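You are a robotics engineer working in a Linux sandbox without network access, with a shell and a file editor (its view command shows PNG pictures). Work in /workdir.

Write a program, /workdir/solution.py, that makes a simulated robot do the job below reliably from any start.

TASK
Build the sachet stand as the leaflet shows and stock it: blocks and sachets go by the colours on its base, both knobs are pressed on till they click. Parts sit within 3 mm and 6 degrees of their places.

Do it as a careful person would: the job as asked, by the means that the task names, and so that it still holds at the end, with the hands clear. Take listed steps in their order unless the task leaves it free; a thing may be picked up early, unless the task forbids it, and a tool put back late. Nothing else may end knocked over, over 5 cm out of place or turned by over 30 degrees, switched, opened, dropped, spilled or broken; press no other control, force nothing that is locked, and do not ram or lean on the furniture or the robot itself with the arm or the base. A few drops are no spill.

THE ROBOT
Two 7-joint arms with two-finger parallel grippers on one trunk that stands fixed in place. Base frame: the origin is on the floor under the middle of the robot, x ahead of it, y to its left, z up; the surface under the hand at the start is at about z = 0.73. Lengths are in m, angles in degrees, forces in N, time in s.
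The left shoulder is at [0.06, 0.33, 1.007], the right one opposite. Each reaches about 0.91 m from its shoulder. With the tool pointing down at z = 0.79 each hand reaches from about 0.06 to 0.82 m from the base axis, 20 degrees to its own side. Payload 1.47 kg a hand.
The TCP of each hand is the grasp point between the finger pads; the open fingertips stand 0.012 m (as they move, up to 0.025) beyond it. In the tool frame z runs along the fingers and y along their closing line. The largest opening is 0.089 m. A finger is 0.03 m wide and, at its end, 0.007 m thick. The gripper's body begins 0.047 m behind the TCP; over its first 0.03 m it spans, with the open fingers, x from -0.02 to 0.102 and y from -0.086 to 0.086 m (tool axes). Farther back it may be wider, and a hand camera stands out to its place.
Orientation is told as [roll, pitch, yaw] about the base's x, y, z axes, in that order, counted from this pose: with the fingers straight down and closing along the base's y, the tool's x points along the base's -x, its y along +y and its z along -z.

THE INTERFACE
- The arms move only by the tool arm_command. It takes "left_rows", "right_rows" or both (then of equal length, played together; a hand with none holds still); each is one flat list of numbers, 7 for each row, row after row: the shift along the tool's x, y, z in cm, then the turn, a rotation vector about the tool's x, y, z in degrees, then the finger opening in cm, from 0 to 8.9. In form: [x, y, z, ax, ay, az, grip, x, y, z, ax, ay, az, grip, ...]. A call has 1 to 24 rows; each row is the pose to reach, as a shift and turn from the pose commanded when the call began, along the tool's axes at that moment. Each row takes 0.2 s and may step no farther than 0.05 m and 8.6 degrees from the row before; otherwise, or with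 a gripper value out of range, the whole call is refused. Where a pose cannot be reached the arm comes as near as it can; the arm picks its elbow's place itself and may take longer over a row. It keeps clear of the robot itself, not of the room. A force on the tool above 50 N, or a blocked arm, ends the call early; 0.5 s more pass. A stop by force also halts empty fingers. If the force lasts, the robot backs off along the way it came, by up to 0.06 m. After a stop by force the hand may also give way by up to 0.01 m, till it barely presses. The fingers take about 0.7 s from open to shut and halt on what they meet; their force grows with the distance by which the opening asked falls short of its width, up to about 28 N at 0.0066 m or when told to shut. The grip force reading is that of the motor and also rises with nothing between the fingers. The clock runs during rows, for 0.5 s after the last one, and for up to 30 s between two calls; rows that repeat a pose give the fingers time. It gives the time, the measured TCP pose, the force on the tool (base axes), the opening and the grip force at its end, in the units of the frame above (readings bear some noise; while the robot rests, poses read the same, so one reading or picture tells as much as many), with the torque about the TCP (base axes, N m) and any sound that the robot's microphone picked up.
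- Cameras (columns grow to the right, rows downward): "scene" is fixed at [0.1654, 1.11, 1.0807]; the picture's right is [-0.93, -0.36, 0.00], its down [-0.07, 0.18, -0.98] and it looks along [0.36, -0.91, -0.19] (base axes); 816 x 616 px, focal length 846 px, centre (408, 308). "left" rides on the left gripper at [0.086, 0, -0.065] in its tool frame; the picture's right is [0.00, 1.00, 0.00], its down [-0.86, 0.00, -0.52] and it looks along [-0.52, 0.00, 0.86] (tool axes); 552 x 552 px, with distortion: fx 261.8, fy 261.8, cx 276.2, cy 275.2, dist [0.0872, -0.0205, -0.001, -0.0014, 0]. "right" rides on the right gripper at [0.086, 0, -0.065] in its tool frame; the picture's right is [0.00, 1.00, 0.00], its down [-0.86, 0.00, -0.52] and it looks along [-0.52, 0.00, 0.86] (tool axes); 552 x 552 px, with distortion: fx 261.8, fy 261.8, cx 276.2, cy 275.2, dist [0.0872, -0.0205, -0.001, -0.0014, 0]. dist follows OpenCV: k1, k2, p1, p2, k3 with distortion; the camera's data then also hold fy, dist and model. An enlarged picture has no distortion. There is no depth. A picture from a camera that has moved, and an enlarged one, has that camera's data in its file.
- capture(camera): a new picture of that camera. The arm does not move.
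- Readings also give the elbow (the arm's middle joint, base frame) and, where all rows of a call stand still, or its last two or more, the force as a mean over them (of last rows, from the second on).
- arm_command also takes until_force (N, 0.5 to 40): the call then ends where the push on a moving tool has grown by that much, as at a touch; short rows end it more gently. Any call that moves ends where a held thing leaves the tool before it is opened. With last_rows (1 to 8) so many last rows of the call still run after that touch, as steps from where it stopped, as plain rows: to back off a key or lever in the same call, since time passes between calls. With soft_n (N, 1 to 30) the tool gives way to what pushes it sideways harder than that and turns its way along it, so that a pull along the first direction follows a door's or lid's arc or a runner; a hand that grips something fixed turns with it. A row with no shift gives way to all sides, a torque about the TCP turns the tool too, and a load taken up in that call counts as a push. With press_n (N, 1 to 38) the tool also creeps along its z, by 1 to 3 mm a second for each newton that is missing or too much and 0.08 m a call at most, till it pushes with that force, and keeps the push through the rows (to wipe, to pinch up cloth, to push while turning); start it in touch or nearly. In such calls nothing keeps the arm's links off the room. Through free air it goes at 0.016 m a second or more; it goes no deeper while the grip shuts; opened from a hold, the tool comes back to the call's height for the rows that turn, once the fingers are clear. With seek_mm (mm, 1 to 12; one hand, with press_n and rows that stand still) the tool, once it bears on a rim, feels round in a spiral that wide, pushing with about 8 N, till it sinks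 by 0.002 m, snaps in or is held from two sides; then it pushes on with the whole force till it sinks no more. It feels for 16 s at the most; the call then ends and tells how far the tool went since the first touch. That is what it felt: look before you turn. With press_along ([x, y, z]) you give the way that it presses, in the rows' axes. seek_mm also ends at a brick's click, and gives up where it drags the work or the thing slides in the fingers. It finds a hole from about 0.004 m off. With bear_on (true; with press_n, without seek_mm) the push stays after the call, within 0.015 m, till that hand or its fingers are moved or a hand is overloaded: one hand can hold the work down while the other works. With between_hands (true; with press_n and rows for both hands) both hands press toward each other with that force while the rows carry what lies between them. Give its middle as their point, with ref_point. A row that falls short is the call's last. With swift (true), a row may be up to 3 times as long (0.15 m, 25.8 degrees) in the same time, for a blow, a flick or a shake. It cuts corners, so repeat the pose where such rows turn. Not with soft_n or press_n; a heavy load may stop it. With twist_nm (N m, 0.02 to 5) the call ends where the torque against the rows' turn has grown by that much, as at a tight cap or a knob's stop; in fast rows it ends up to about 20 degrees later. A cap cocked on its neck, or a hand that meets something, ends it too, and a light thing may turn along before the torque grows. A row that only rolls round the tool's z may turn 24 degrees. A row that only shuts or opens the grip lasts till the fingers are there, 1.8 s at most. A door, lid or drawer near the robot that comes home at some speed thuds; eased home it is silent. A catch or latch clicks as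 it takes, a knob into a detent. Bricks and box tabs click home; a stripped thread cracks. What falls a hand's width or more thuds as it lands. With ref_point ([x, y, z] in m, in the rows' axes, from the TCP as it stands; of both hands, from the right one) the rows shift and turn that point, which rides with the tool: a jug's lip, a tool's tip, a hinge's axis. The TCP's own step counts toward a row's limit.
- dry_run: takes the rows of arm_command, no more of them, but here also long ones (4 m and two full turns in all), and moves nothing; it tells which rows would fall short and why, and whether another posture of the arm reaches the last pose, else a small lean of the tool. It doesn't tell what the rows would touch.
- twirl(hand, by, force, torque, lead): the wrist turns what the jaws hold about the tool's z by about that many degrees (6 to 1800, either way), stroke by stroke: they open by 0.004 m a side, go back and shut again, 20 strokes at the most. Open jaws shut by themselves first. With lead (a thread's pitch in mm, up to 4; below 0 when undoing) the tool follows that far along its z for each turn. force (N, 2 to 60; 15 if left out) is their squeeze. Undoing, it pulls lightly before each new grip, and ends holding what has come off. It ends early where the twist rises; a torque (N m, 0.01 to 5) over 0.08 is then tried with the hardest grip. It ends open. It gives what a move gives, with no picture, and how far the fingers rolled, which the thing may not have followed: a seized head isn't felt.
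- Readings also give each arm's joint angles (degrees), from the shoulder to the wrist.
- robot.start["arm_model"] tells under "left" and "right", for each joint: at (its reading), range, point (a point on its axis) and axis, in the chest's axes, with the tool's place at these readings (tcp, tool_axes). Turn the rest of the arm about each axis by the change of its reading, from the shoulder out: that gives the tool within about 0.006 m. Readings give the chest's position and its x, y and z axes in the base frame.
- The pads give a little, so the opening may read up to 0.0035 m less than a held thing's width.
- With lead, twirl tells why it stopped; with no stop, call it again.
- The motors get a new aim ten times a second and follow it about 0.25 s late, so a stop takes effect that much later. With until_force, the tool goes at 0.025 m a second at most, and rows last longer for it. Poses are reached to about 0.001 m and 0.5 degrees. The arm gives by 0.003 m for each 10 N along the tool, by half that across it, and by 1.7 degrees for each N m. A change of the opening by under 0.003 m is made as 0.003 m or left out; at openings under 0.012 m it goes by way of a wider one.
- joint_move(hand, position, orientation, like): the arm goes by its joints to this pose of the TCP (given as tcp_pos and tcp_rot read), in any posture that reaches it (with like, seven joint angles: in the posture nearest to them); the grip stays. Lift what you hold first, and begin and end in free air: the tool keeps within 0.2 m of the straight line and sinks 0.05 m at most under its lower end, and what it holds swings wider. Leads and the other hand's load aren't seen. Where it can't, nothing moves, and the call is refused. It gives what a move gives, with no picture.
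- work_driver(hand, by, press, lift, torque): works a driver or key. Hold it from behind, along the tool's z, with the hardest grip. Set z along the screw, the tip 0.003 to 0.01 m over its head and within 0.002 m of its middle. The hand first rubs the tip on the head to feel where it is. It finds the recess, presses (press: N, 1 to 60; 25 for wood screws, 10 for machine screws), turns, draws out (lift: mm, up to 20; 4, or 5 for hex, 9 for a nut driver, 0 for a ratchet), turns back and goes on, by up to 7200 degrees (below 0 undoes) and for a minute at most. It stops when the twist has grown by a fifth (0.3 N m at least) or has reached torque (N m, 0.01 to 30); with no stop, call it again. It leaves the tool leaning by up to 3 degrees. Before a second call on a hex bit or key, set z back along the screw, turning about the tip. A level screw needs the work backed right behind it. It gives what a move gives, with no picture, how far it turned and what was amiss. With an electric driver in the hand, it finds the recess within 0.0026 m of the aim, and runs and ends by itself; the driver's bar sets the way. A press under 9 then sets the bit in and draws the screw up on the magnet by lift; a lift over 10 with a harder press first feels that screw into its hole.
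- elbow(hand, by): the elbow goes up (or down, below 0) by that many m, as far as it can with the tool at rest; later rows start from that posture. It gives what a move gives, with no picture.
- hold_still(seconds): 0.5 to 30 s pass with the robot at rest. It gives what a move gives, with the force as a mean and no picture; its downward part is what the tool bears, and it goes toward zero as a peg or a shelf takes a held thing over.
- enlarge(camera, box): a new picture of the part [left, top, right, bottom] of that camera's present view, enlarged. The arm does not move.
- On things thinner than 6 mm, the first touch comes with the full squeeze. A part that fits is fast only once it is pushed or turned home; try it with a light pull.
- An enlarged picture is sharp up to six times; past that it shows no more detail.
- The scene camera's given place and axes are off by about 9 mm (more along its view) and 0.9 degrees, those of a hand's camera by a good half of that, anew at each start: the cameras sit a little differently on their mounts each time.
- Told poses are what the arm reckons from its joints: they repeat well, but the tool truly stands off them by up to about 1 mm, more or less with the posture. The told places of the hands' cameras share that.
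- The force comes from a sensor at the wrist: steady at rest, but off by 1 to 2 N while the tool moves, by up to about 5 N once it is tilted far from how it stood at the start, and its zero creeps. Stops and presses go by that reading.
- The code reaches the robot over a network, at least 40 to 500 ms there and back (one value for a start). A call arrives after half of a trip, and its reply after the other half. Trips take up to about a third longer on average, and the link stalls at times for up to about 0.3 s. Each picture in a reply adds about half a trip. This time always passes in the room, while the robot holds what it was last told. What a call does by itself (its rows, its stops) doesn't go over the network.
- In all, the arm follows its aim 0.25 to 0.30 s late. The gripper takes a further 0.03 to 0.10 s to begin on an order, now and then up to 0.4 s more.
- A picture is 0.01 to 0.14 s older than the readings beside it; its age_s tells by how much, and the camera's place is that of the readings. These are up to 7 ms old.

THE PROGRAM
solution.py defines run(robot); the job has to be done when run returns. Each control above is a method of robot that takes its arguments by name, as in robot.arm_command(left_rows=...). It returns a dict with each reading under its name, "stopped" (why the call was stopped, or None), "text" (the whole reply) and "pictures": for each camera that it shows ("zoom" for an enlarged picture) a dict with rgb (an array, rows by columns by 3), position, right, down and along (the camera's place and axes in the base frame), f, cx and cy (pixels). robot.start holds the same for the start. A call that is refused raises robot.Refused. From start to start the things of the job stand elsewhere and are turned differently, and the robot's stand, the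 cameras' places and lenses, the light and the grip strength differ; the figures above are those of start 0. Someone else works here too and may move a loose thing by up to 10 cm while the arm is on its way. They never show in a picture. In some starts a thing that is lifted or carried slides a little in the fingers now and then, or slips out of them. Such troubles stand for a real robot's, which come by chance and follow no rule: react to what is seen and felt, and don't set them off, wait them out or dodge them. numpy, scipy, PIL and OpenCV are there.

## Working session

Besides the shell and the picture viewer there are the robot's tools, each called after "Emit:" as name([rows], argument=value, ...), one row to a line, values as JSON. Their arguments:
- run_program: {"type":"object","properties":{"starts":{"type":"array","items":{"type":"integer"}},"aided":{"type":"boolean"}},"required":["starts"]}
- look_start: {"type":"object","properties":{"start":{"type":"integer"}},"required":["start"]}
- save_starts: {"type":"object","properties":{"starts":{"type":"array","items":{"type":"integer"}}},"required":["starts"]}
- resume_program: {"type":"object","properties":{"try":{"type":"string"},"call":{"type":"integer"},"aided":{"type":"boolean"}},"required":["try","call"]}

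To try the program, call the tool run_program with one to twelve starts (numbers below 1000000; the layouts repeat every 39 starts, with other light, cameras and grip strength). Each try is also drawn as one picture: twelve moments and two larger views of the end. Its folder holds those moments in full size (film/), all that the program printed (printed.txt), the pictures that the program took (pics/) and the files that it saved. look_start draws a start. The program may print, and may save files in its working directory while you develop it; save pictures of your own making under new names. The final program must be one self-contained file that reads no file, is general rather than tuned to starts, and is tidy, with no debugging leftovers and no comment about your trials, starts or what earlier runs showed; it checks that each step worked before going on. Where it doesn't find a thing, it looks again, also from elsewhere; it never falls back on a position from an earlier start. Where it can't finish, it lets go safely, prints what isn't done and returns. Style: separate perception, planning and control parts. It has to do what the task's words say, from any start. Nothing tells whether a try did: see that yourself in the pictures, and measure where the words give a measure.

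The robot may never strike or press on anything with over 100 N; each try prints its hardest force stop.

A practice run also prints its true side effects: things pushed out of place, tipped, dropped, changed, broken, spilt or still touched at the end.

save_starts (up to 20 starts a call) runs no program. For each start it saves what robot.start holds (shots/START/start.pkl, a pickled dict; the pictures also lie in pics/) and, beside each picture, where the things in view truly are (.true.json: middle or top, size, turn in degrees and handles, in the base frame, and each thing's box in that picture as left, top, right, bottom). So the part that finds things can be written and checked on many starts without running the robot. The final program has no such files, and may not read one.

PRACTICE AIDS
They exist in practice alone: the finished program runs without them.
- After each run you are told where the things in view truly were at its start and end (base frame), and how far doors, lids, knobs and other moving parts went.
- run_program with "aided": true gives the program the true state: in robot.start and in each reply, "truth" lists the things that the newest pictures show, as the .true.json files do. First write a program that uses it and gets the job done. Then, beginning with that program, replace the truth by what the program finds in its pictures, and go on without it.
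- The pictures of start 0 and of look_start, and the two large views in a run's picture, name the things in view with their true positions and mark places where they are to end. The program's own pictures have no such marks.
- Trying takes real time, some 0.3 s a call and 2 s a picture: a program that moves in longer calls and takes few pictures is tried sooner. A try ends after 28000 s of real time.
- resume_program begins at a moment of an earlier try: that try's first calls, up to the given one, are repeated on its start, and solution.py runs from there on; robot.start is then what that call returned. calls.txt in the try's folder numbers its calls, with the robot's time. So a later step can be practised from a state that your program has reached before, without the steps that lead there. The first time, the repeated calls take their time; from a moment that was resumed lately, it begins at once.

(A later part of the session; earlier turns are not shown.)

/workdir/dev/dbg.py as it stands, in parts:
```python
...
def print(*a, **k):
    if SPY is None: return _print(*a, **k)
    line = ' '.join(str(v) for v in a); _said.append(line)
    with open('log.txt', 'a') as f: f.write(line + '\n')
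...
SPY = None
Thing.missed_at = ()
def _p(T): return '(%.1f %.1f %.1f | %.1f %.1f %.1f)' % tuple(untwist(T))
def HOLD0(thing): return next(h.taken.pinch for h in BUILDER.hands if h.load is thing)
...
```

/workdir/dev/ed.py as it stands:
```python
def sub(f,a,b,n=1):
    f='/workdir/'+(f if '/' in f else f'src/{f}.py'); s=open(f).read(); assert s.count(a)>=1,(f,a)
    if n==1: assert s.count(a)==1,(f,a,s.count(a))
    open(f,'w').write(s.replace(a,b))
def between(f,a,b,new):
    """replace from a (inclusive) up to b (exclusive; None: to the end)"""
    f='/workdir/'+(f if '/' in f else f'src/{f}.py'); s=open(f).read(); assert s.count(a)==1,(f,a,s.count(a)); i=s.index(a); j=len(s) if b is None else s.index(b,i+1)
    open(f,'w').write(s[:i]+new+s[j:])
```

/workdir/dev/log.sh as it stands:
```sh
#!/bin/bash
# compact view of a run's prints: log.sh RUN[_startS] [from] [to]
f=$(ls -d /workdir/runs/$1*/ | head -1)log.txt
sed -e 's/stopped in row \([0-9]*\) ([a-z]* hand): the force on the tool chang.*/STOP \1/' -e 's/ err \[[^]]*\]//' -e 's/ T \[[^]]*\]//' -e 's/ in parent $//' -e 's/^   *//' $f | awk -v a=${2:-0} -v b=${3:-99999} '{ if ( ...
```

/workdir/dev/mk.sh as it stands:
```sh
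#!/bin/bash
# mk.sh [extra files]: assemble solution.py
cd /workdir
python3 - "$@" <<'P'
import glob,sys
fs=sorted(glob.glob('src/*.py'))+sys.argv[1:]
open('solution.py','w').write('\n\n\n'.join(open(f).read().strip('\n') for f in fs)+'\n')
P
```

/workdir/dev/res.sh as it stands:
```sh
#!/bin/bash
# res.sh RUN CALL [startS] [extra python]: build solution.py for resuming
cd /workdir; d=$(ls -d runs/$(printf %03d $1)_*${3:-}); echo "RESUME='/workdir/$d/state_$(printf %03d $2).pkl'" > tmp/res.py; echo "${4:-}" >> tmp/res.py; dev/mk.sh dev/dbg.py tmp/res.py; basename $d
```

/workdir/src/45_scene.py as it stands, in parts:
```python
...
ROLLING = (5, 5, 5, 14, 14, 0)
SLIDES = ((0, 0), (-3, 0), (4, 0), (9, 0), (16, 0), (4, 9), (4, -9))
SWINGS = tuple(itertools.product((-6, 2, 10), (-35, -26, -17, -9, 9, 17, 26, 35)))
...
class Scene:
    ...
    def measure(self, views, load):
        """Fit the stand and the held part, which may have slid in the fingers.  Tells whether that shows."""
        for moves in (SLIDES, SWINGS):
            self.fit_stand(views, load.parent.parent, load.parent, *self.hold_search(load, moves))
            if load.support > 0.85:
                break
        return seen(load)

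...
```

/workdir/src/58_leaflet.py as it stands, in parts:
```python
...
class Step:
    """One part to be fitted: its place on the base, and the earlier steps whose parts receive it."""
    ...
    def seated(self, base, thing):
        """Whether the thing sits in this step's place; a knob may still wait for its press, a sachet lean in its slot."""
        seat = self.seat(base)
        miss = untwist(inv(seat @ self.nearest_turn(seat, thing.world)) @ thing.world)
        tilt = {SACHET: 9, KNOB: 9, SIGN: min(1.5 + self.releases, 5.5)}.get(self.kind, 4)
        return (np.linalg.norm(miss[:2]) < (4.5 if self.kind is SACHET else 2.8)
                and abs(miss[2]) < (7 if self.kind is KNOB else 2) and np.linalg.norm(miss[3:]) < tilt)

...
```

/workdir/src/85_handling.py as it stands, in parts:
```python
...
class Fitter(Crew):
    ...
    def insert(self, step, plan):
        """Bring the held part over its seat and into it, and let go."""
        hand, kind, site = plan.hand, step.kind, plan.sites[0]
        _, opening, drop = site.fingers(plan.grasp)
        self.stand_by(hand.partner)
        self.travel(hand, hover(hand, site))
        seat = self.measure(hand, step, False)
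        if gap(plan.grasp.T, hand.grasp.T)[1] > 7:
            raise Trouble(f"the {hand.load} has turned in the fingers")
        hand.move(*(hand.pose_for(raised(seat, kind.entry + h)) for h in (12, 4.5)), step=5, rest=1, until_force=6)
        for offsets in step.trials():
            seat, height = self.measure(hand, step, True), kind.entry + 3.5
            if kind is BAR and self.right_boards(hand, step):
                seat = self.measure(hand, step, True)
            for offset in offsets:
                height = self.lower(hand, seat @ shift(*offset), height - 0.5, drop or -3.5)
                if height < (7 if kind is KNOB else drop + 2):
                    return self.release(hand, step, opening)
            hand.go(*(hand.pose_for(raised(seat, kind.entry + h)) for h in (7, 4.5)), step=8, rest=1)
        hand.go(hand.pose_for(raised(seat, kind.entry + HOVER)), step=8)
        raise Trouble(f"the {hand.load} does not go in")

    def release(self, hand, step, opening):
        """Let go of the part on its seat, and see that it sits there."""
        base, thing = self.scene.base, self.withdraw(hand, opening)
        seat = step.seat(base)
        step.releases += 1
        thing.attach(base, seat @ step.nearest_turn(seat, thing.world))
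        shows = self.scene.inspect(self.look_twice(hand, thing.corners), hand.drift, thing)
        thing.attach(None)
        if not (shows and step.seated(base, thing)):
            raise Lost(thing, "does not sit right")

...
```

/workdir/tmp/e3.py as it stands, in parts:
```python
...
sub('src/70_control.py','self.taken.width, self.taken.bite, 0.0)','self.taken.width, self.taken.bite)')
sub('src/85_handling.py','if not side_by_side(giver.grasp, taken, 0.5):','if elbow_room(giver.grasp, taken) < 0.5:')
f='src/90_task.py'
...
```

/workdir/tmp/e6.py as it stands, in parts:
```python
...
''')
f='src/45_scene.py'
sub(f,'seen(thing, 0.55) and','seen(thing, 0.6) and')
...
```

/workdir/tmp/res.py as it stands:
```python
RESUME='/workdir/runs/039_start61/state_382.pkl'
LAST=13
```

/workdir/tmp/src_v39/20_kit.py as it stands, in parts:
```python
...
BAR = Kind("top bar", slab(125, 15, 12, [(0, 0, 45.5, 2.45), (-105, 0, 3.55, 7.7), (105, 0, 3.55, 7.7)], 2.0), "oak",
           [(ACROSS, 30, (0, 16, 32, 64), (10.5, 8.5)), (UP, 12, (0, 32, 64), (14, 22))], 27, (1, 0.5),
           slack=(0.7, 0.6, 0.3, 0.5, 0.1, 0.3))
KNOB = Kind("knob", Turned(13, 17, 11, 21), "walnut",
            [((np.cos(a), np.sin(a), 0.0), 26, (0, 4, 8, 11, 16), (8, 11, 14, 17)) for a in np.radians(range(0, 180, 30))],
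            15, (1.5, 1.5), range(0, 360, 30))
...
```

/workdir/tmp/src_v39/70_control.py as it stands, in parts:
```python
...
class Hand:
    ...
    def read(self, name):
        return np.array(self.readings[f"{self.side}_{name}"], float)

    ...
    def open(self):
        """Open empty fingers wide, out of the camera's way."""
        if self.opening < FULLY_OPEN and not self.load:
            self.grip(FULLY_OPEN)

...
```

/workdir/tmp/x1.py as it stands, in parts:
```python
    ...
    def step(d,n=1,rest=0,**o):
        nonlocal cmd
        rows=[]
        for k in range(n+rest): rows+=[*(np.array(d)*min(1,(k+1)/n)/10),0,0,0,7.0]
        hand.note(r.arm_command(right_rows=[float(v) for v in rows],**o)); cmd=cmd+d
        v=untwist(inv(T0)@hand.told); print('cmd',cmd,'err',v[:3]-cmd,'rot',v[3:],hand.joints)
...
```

Emit:
resume_program(try="039_start61", call=382)

```text
start 61: the program ran to its end; ended at 725 s after 29 calls; force stops 0; side effects: none; picture: runs/040_start61/film.png
truly, at the start (base frame, m): stand base middle [0.549, -0.036, 0.738], turned -91.0 degrees; end board middle [0.477, 0.172, 0.816], turned 0.0 degrees; side rail middle [0.545, 0.248, 0.755], turned 0.0 degrees; end board middle [0.613, 0.172, 0.816], turned 0.0 degrees; side rail middle [0.545, 0.21, 0.755], turned 0.0 degrees; top bar middle [0.401, -0.05, 0.736], turned 105.0 degrees; drinks sign middle [0.545, 0.134, 0.758], turned 0.0 degrees; sachet block middle [0.694, -0.27, 0.748], turned 120.0 degrees; lime sachet middle [0.529, -0.335, 0.775], turned -90.0 degrees; lime sachet middle [0.631, -0.335, 0.775], turned -90.0 degrees; sachet block middle [0.444, -0.244, 0.748], turned 2.0 degrees; cherry sachet middle [0.459, -0.335, 0.775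], turned -90.0 degrees; cherry sachet middle [0.561, -0.335, 0.775], turned -90.0 degrees; sachet block middle [0.577, -0.239, 0.748], turned 8.0 degrees; plum sachet middle [0.493, -0.335, 0.775], turned -90.0 degrees; plum sachet middle [0.595, -0.335, 0.775], turned -90.0 degrees
truly, at the end (base frame, m): stand base middle [0.549, -0.036, 0.738], turned -91.0 degrees; end board middle [0.547, -0.141, 0.817], turned -1.0 degrees; side rail middle [0.507, -0.035, 0.766], turned -91.0 degrees; end board middle [0.55, 0.069, 0.817], turned -1.0 degrees; side rail middle [0.59, -0.037, 0.766], turned -91.0 degrees; top bar middle [0.549, -0.036, 0.877], turned -91.0 degrees; drinks sign middle [0.545, 0.134, 0.758], turned 0.0 degrees; sachet block middle [0.55, 0.03, 0.759], turned 180.0 degrees; lime sachet middle [0.55, 0.015, 0.786], turned 0.0 degrees; lime sachet middle [0.55, 0.043, 0.786], turned 0.0 degrees; sachet block middle [0.549, -0.036, 0.759], turned 0.0 degrees; cherry sachet middle [0.548, -0.048, 0.786], turned 0.0 degrees; cherry sachet middle [0.549, -0.024, 0.786], turned 179.0 degrees; sachet block middle [0.548, -0.102, 0.759], turned -1.0 degrees; plum sachet middle [0.548, -0.114, 0.786], turned -1.0 degrees; plum sachet middle [0.548, -0.09, 0.786], turned -1.0 degrees
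<run_path>.Stuck: enough; END calls 411 sim 724.1 real 35 waiting 29 | fitted 1
```

```bash
cd /workdir; dev/log.sh 040_start61 | sed 's/base:.*top_bar/top_bar/; s/ base (.*//' | cut -c1-150 | head -22; dev/log.sh 031_start36 358 381 | sed 's/base:.*top_bar/top_bar/; s/ base (.*//' | cut -c1-170; dev/res.sh 31 390 start36 "LAST=13"
```

```text
-- #382 0s insert right tilt 0 open/drop (42, 0) cost 0.2 (0.1s)
fit_388_measure 1.4s top_bar:1224/0.94 True
miss (-5.2 0.6 52.2 | 0.4 0.1 0.3) hold (-0.1 0.3 -0.8 | -0.3 0.3 -0.1) drift (-0.0 -0.3 0.8 | -0.1 -0.1 0.0) (-0.9 0.4 -1.3 | 0.0 0.2 -0.1)
#389 696s r [548.4 -41.6 927.5] F [0.2, 0.9, -1.0] w 0.0299  
fit_395_measure 1.9s top_bar:1515/0.94 True
miss (-1.0 -0.1 31.5 | 0.0 -0.2 -0.2) hold (-0.1 0.3 -0.7 | -0.3 0.3 -0.0) drift (-0.2 -0.1 0.8 | -0.1 -0.1 0.0) (-1.0 0.3 -1.6 | -0.0 0.2 -0.1)
tenons [-5.29 -4.94]
#396 704s r [548.5 -38.5 924.2] F [0.1, 1.3, -1.1] w 0.0299  
#398 710s r [549.1 -35.3 925.5] F [0.2, 0.8, 1.9] w 0.0299  
fit_405_measure 1.9s top_bar:1533/0.96 True
miss (1.0 -0.2 29.7 | 0.0 0.3 0.0) hold (-0.2 0.3 -1.0 | -0.4 1.6 0.0) drift (-0.3 -0.2 0.7 | -0.2 -0.1 0.0) (-1.2 0.1 -1.8 | -0.1 0.2 -0.0)
#406 721s r [549.1 -35.9 896.9] F [0.0, 0.9, 0.1] w 0.0299 STOP 22  
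low (-1.3 0.5 0.8 | 0.3 0.1 0.0)
fit_411_inspect 0.9s top_bar:1328/0.96 True
at (548.7 -36.5 871.4 | 0.4 -0.4 -90.9) in parent (0.5 -0.1 141.4 | -0.0 0.8 179.9)
fitted: top bar
Traceback (most recent call last):
File "solution.py", line 2823, in run
b.build(); b.stand_clear()
~~~~~~~^^
File "solution.py", line 2639, in build
self.carry_out(step)
#358 587s r [512.3 -88.6 897.5] F [-0.3, -0.5, 3.1] w 0.03  
low (0.2 0.1 -0.8 | -0.2 0.8 -0.2)
fit_363_inspect 1.0s top_bar:1091/0.20 False
at (513.7 -88.5 893.2 | -0.6 0.9 97.3) in parent (-4.0 -1.4 163.2 | 0.3 1.0 0.1)
the top bar does not sit right
-- #363 590s search top bar from [513.7  -88.35 899.15] (0.0s)
fit_381_recover 19.8s  True
at (519.6 -143.9 867.6 | -26.4 22.1 94.3)
== #381 608s top bar left tilt 26 w30 bite 10 at (-2 0 27) z(0.09 -0.00 -1.00) open 48 cost 2.5 sites 2 (0.2s)
031_start36
```

Emit:
resume_program(try="031_start36", call=390)

```text
start 36: the program ran to its end; ended at 641 s after 0 calls; force stops 0; side effects: st bar is still touched; picture: runs/041_start36/film.png
truly, at the start (base frame, m): stand base middle [0.512, -0.084, 0.738], turned -83.0 degrees; end board middle [0.427, 0.122, 0.816], turned 0.0 degrees; side rail middle [0.495, 0.198, 0.755], turned 0.0 degrees; end board middle [0.563, 0.122, 0.816], turned 0.0 degrees; side rail middle [0.495, 0.16, 0.755], turned 0.0 degrees; top bar middle [0.364, -0.077, 0.736], turned -92.0 degrees; drinks sign middle [0.495, 0.084, 0.758], turned 0.0 degrees; sachet block middle [0.653, -0.396, 0.748], turned 99.0 degrees; lime sachet middle [0.48, -0.385, 0.775], turned -90.0 degrees; lime sachet middle [0.582, -0.385, 0.775], turned -90.0 degrees; sachet block middle [0.376, -0.266, 0.748], turned -124.0 degrees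; cherry sachet middle [0.409, -0.385, 0.775], turned -90.0 degrees; cherry sachet middle [0.511, -0.385, 0.775], turned -90.0 degrees; sachet block middle [0.556, -0.266, 0.748], turned 3.0 degrees; plum sachet middle [0.443, -0.385, 0.775], turned -90.0 degrees; plum sachet middle [0.545, -0.385, 0.775], turned -90.0 degrees
truly, at the end (base frame, m): stand base middle [0.512, -0.084, 0.738], turned -83.0 degrees; end board middle [0.499, 0.02, 0.817], turned 7.0 degrees; side rail middle [0.47, -0.09, 0.766], turned -83.0 degrees; end board middle [0.526, -0.192, 0.817], turned 7.0 degrees; side rail middle [0.553, -0.08, 0.766], turned -83.0 degrees; top bar middle [0.519, -0.141, 0.904], turned -83.0 degrees; drinks sign middle [0.495, 0.084, 0.758], turned 0.0 degrees; sachet block middle [0.504, -0.018, 0.759], turned -173.0 degrees; lime sachet middle [0.506, -0.03, 0.786], turned 7.0 degrees; lime sachet middle [0.502, -0.006, 0.786], turned 7.0 degrees; sachet block middle [0.513, -0.085, 0.759], turned 7.0 degrees; cherry sachet middle [0.513, -0.097, 0.786], turned 7.0 degrees; cherry sachet middle [0.511, -0.073, 0.786], turned -173.0 degrees; sachet block middle [0.521, -0.15, 0.759], turned -173.0 degrees; plum sachet middle [0.522, -0.162, 0.786], turned 7.0 degrees; plum sachet middle [0.519, -0.135, 0.786], turned 7.0 degrees
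AttributeError: 'Step' object has no attribute 'releases'; END calls 390 sim 0 real 0 waiting 0 | fitted 0
```

```bash
cd /workdir; python3 - <<'E'
import glob,re,collections
c=collections.Counter()
for d in sorted(glob.glob('/workdir/runs/0*_start*')):
    n=int(d.split('/')[-1][:3])
    if n<20: continue
    try: L=open(d+'/log.txt').read().split('\n')
    except: continue
    for k,l in enumerate(L):
        if l.strip().startswith('low') and 'inspect' in L[k+1]:
            res=L[k+3]
            kind=next((x for x in ('block','sachet','board','rail','bar','knob','sign') if x in res),'knob')
            bad='sit right' in res
            stop='STOP' in L[k-1]
            c[kind,stop,bad]+=1
            if bad: print(d[-11:],res,'|',L[k-1].strip()[:70],'|',l.strip(),'|',L[k+2].split('parent')[-1])
for k in sorted(c): print(k,c[k])
E
```

```text
029_start22 the side rail does not sit right | #301 490s l [507.3  -4.3 807.3] F [-0.1, -0.2, -0.2] w 0.0061 | low (-0.1 -0.1 3.4 | -0.0 -0.2 -0.0) |  (2.7 40.9 13.9 | 0.5 -0.7 -179.9)
029_start22 the side rail does not sit right | #349 571s l [590.8  -5.5 806.7] F [-0.3, -0.2, -0.3] w 0.0061 | low (0.0 -0.3 1.9 | 0.0 -0.1 0.1) |  (1.5 -43.1 19.1 | 2.8 -3.0 -179.8)
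031_start28 the sign does not sit right | #449 841s l [660.2  10.7 925.5] F [0.1, 0.3, 0.8] w 0.004 STOP 16 | low (1.3 0.1 0.1 | -0.0 0.2 -0.1) |  (-1.2 0.6 145.1 | 0.2 -7.5 179.5)
031_start29 the sign does not sit right | #482 783s l [569.1 -49.1 921.5] F [0.1, -0.5, 0.6] w 0.004 STOP 16 | low (1.3 -0.4 0.6 | -0.2 -0.0 -0.3) |  (-1.1 1.3 145.1 | 0.2 -6.8 179.5)
031_start35 the knob does not sit right | #389 756s r [ 574.9 -148.3  918.2] F [-0.1, -1.1, 0.2] w 0.0256 STOP 5 | low (0.3 -0.6 5.7 | 0.1 0.1 0.1) |  (-105.5 -0.9 163.4 | -4.2 6.7 -119.7)
031_start36 the top bar does not sit right | #358 587s r [512.3 -88.6 897.5] F [-0.3, -0.5, 3.1] w 0.03 | low (0.2 0.1 -0.8 | -0.2 0.8 -0.2) |  (-4.0 -1.4 163.2 | 0.3 1.0 0.1)
031_start36 the sign does not sit right | #510 820s l [507.9 -43.9 921.8] F [-0.2, 0.5, 1.2] w 0.0041 STOP 16 | low (0.5 -0.1 0.8 | 0.1 -0.0 -0.2) |  (-1.5 0.9 145.4 | 0.2 -6.8 179.3)
032_start43 the sign does not sit right | #450 738s l [562.3 -20.5 924.6] F [-0.3, 0.6, 0.4] w 0.004 STOP 16 | low (-0.3 0.5 0.4 | -0.1 0.1 -0.1) |  (-0.8 0.4 145.2 | 0.2 4.4 179.7)
032_start46 the sign does not sit right | #473 845s l [622.3  50.9 922.6] F [-0.3, -0.9, 0.9] w 0.0041 STOP 16 | low (0.6 -0.3 0.3 | 0.1 -0.1 -0.1) |  (-1.6 1.9 145.2 | 0.5 -5.0 179.4)
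032_start49 the sign does not sit right | #499 888s l [673.2  19.5 925.7] F [-0.9, 0.0, 1.2] w 0.0041 STOP 16 | low (0.5 -0.3 0.8 | -0.3 0.0 -0.1) |  (-0.3 0.4 144.9 | 0.4 -11.2 179.3)
039_start56 the knob does not sit right | #393 669s r [ 573.9 -152.1  919.8] F [0.5, -0.3, 0.5] w 0.0252 STOP 6  | low (0.6 0.3 6.1 | -0.3 -0.1 -0.0) |  (-105.3 -1.0 163.4 | -3.1 2.7 -90.4)
('bar', False, False) 9
('bar', False, True) 1
('bar', True, False) 48
('block', False, False) 15
('block', True, False) 198
('board', False, False) 21
('board', True, False) 101
('knob', False, False) 1
('knob', True, False) 111
('knob', True, True) 2
('rail', False, False) 96
('rail', False, True) 2
('rail', True, False) 18
('sachet', False, False) 25
('sachet', True, False) 363
('sign', False, False) 13
('sign', True, False) 41
('sign', True, True) 6
```

```bash
cd /workdir; cat > tmp/e.py <<'E'
import sys; sys.path.insert(0,'dev')
from ed import *
sub('85_handling','''                if height < (7 if kind is KNOB else drop + 2):
                    return self.release(hand, step, opening)
''','''                if height < (7 if kind is KNOB else drop + 2):
                    if self.went_down(hand, step):
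                        return self.release(hand, step, opening)
                    break
''')
sub('85_handling','''    def release(self, hand, step, opening):''','''    def went_down(self, hand, step):
        """Whether the part has gone down with the hand; one that bears on a tenon may give way in the fingers instead."""
        if step.kind not in (BAR, KNOB):
            return True
        self.measure(hand, step, False)
        return step.seated(self.scene.base, hand.load)

    def release(self, hand, step, opening):''')
sub('45_scene','SLIDES = ((0, 0), (-3, 0), (4, 0)','SLIDES = ((0, 0), (-3, 0), (-9, 0), (4, 0)')
sub('dev/dbg.py','Thing.missed_at = ()\n','Thing.missed_at = (); Step.releases = 0\n')
E
python3 tmp/e.py; dev/res.sh 31 390 start36 "LAST=15"
```

```text
031_start36
```

Emit:
resume_program(try="031_start36", call=390)

```text
start 36: the program ran to its end; ended at 783 s after 99 calls; force stops 0; side effects: none; picture: runs/042_start36/film.png
truly, at the start (base frame, m): stand base middle [0.512, -0.084, 0.738], turned -83.0 degrees; end board middle [0.427, 0.122, 0.816], turned 0.0 degrees; side rail middle [0.495, 0.198, 0.755], turned 0.0 degrees; end board middle [0.563, 0.122, 0.816], turned 0.0 degrees; side rail middle [0.495, 0.16, 0.755], turned 0.0 degrees; top bar middle [0.364, -0.077, 0.736], turned -92.0 degrees; drinks sign middle [0.495, 0.084, 0.758], turned 0.0 degrees; sachet block middle [0.653, -0.396, 0.748], turned 99.0 degrees; lime sachet middle [0.48, -0.385, 0.775], turned -90.0 degrees; lime sachet middle [0.582, -0.385, 0.775], turned -90.0 degrees; sachet block middle [0.376, -0.266, 0.748], turned -124.0 degrees; cherry sachet middle [0.409, -0.385, 0.775], turned -90.0 degrees; cherry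 sachet middle [0.511, -0.385, 0.775], turned -90.0 degrees; sachet block middle [0.556, -0.266, 0.748], turned 3.0 degrees; plum sachet middle [0.443, -0.385, 0.775], turned -90.0 degrees; plum sachet middle [0.545, -0.385, 0.775], turned -90.0 degrees
truly, at the end (base frame, m): stand base middle [0.512, -0.084, 0.738], turned -83.0 degrees; end board middle [0.499, 0.02, 0.817], turned 7.0 degrees; side rail middle [0.47, -0.089, 0.766], turned -83.0 degrees; end board middle [0.525, -0.188, 0.817], turned 7.0 degrees; side rail middle [0.554, -0.079, 0.766], turned -83.0 degrees; top bar middle [0.512, -0.084, 0.877], turned -83.0 degrees; drinks sign middle [0.495, 0.084, 0.758], turned 0.0 degrees; sachet block middle [0.504, -0.018, 0.759], turned -173.0 degrees; lime sachet middle [0.506, -0.03, 0.786], turned 7.0 degrees; lime sachet middle [0.503, -0.006, 0.786], turned 7.0 degrees; sachet block middle [0.513, -0.085, 0.759], turned 7.0 degrees; cherry sachet middle [0.514, -0.097, 0.786], turned 7.0 degrees; cherry sachet middle [0.511, -0.073, 0.786], turned -173.0 degrees; sachet block middle [0.521, -0.15, 0.759], turned -173.0 degrees; plum sachet middle [0.522, -0.162, 0.786], turned 7.0 degrees; plum sachet middle [0.519, -0.135, 0.786], turned 7.0 degrees
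<run_path>.Stuck: enough; END calls 489 sim 782.3 real 133 waiting 91 | fitted 3
```

```bash
cd /workdir; dev/log.sh 042_start36 | sed 's/base:.*top_bar/top_bar/; s/ drift (.*//' | cut -c1-130 | grep -v "^at \|locate" | head -64
```

```text
-- #390 0s insert left tilt 5 open/drop (42, 0) cost 0.5 (0.0s)
fit_394_measure 2.4s top_bar:1205/0.98 True
miss (-2.5 0.7 50.0 | 0.2 0.2 -0.3) hold (3.3 0.0 0.8 | -0.4 0.3 0.2)
#395 649s l [512.5 -85.3 932.7] F [-0.1, 0.2, 0.3] w 0.03  
fit_401_measure 3.0s top_bar:1626/0.98 True
miss (0.9 -0.9 30.8 | -0.1 0.2 0.2) hold (3.3 -0.0 1.1 | -0.4 0.3 0.1)
tenons [-6.58 -0.23]
#402 657s l [512.3 -84.5 929.3] F [-0.5, 0.1, 0.2] w 0.03  
fit_409_measure 2.8s top_bar:1563/0.98 True
miss (-0.2 -0.1 32.3 | 0.2 -0.0 0.1) hold (3.4 -0.1 1.0 | -0.6 0.3 0.1)
#410 667s l [512.  -83.  902.4] F [-0.4, 0.2, 1.1] w 0.03 STOP 22  
low (-0.3 -0.2 0.8 | 0.1 0.1 0.0)
fit_413_measure 2.2s top_bar:1111/0.95 True
miss (-0.3 -0.1 0.3 | 0.0 -0.0 0.0) hold (3.4 -0.0 1.1 | -0.4 0.3 0.0)
fit_418_inspect 1.2s top_bar:1333/0.96 True
fitted: top bar
== #418 672s knob right tilt 0 w26 bite 14 at (-8 0 29) z(-0.00 0.00 -1.00) open 44 cost 2.8 sites 2 (14.1s)
#426 706s r [ 623.2 -195.3  760.9] F [-0.3, -0.2, -0.3] w 0.0437  
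#427 shut w 25.9 f 28.2 F [-0.3 -0.5 -0.2]
#428 709s r [ 622.6 -195.2  781.1] F [-0.5, -0.2, -0.5] w 0.0259  
-- #428 709s insert right tilt 0 open/drop (38, 0) cost 0.3 (0.1s)
fit_432_measure 1.0s top_bar:945/0.97 knob:80/1.00 True
miss (0.6 0.5 41.1 | -0.2 0.7 0.0) hold (-0.7 -0.0 -0.9 | -0.2 -0.9 -0.0)
#433 715s r [ 512.1 -189.7  932.3] F [-0.3, -0.5, -0.3] w 0.0259  
fit_437_measure 1.3s top_bar:1057/0.96 knob:141/0.97 True
miss (-1.1 1.1 19.6 | -0.1 0.0 0.0) hold (-0.8 -0.0 -0.9 | -0.3 -0.9 -0.0)
#438 720s r [ 513.7 -189.5  925.6] F [-0.2, -0.4, -0.5] w 0.0259 STOP 10  
low (0.6 1.1 12.9 | -0.1 0.0 0.0)
#439 723s r [ 514.1 -189.3  915.5] F [-0.9, -0.7, 1.3] w 0.0259 STOP 11  
low (0.4 0.5 2.8 | -0.1 0.0 0.0)
fit_442_measure 1.0s top_bar:872/0.98 knob:73/0.97 True
miss (-1.0 -0.4 2.5 | -0.2 4.8 0.0) hold (-0.6 -0.0 -1.7 | -0.4 -5.7 0.0)
fit_447_inspect 0.7s top_bar:994/0.96 knob:252/0.80 True
#448 shut w 0.0 f 22.2 F [ 0.  -0.2 -0.4]
#450 732s r [ 521.  -189.2  933. ] F [0.0, -0.5, 0.4] w 0.0 STOP 8 ( 
#451 735s r [ 522.3 -187.7  931.8] F [-7.8, -1.5, 22.9] w 0.0  {'heard': 'snap'}
fit_455_inspect 0.7s top_bar:973/0.97 knob:295/0.87 True
fitted: knob
== #455 737s knob right tilt 0 w26 bite 14 at (-8 0 29) z(-0.00 0.00 -1.00) open 44 cost 2.8 sites 2 (6.3s)
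#460 751s r [ 645.  -246.5  761.5] F [-0.3, -0.1, -0.2] w 0.044  
#461 shut w 25.5 f 28.2 F [-0.2 -0.2 -0.4]
#462 754s r [ 644.4 -246.8  781.7] F [-0.3, -0.6, -0.7] w 0.0255  
-- #462 754s insert right tilt 0 open/drop (38, 0) cost 0.4 (0.1s)
fit_466_measure 0.9s top_bar:982/0.91 knob:67/1.00 knob:78/0.88 True
miss (-0.6 1.3 38.3 | 0.1 0.9 -0.0) hold (-0.6 0.1 -0.2 | 0.4 -1.0 0.0)
#467 761s r [486.7  19.3 933.9] F [-0.1, -0.2, -0.1] w 0.0255  
fit_471_measure 1.1s top_bar:895/0.93 knob:136/1.00 knob:37/0.89 True
miss (0.2 1.0 19.4 | 0.4 0.4 -0.0) hold (-0.6 0.0 -0.2 | 0.8 -1.0 0.0)
#472 765s r [487.2  19.3 926.5] F [0.1, -0.2, -0.7] w 0.0255 STOP 11  
low (1.0 0.9 12.1 | 0.3 -0.1 -0.0)
#473 768s r [486.6  19.3 915.8] F [-0.6, -0.4, 0.8] w 0.0255 STOP 12  
low (-0.1 0.1 1.4 | -0.1 -0.3 0.1)
fit_476_measure 0.9s top_bar:635/0.90 knob:67/1.00 knob:23/0.91 True
miss (-1.1 -0.4 2.3 | -0.5 4.8 0.0) hold (-0.4 -0.0 -1.3 | 0.4 -6.1 -0.0)
fit_481_inspect 0.8s top_bar:819/0.94 knob:209/0.82 knob:21/0.52 True
#482 shut w 0.0 f 22.5 F [-0.2 -0.5 -0.4]
#484 778s r [494.   20.4 932.9] F [-0.4, -0.5, 0.3] w 0.0 STOP 8 ( 
#485 780s r [494.2  24.6 931.4] F [-5.7, -0.9, 21.7] w 0.0  {'heard': 'snap'}
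fit_489_inspect 0.8s top_bar:827/0.91 knob:246/0.86 knob:23/0.78 True
fitted: knob
Traceback (most recent call last):
File "solution.py", line 2832, in run
b.build(); b.stand_clear()
~~~~~~~^^
```

```bash
cd /workdir; ls; cat dev/mk.sh; wc -l src/*; cat tmp/opt.py; ls runs 2>/dev/null | tail -5; ls -d */ 
```

```text
dev
pics
py
runs
shots
show.py
show2.py
solution.py
src
start0
tmp
#!/bin/bash
# mk.sh [extra files]: assemble solution.py
cd /workdir
python3 - "$@" <<'P'
import glob,sys
fs=sorted(glob.glob('src/*.py'))+sys.argv[1:]
open('solution.py','w').write('\n\n\n'.join(open(f).read().strip('\n') for f in fs)+'\n')
P
    12 src/00_head.py
   202 src/10_geometry.py
   163 src/20_kit.py
   273 src/30_edges.py
   143 src/40_finding.py
   186 src/42_search.py
   259 src/45_scene.py
   114 src/50_kinematics.py
   116 src/55_planning.py
   337 src/56_grasps.py
   115 src/58_leaflet.py
   190 src/70_control.py
   167 src/80_crew.py
   200 src/85_handling.py
   165 src/90_task.py
  2642 total
DROPS = ()
039_start60
039_start61
040_start61
041_start36
042_start36
dev/
pics/
runs/
shots/
src/
start0/
tmp/
```

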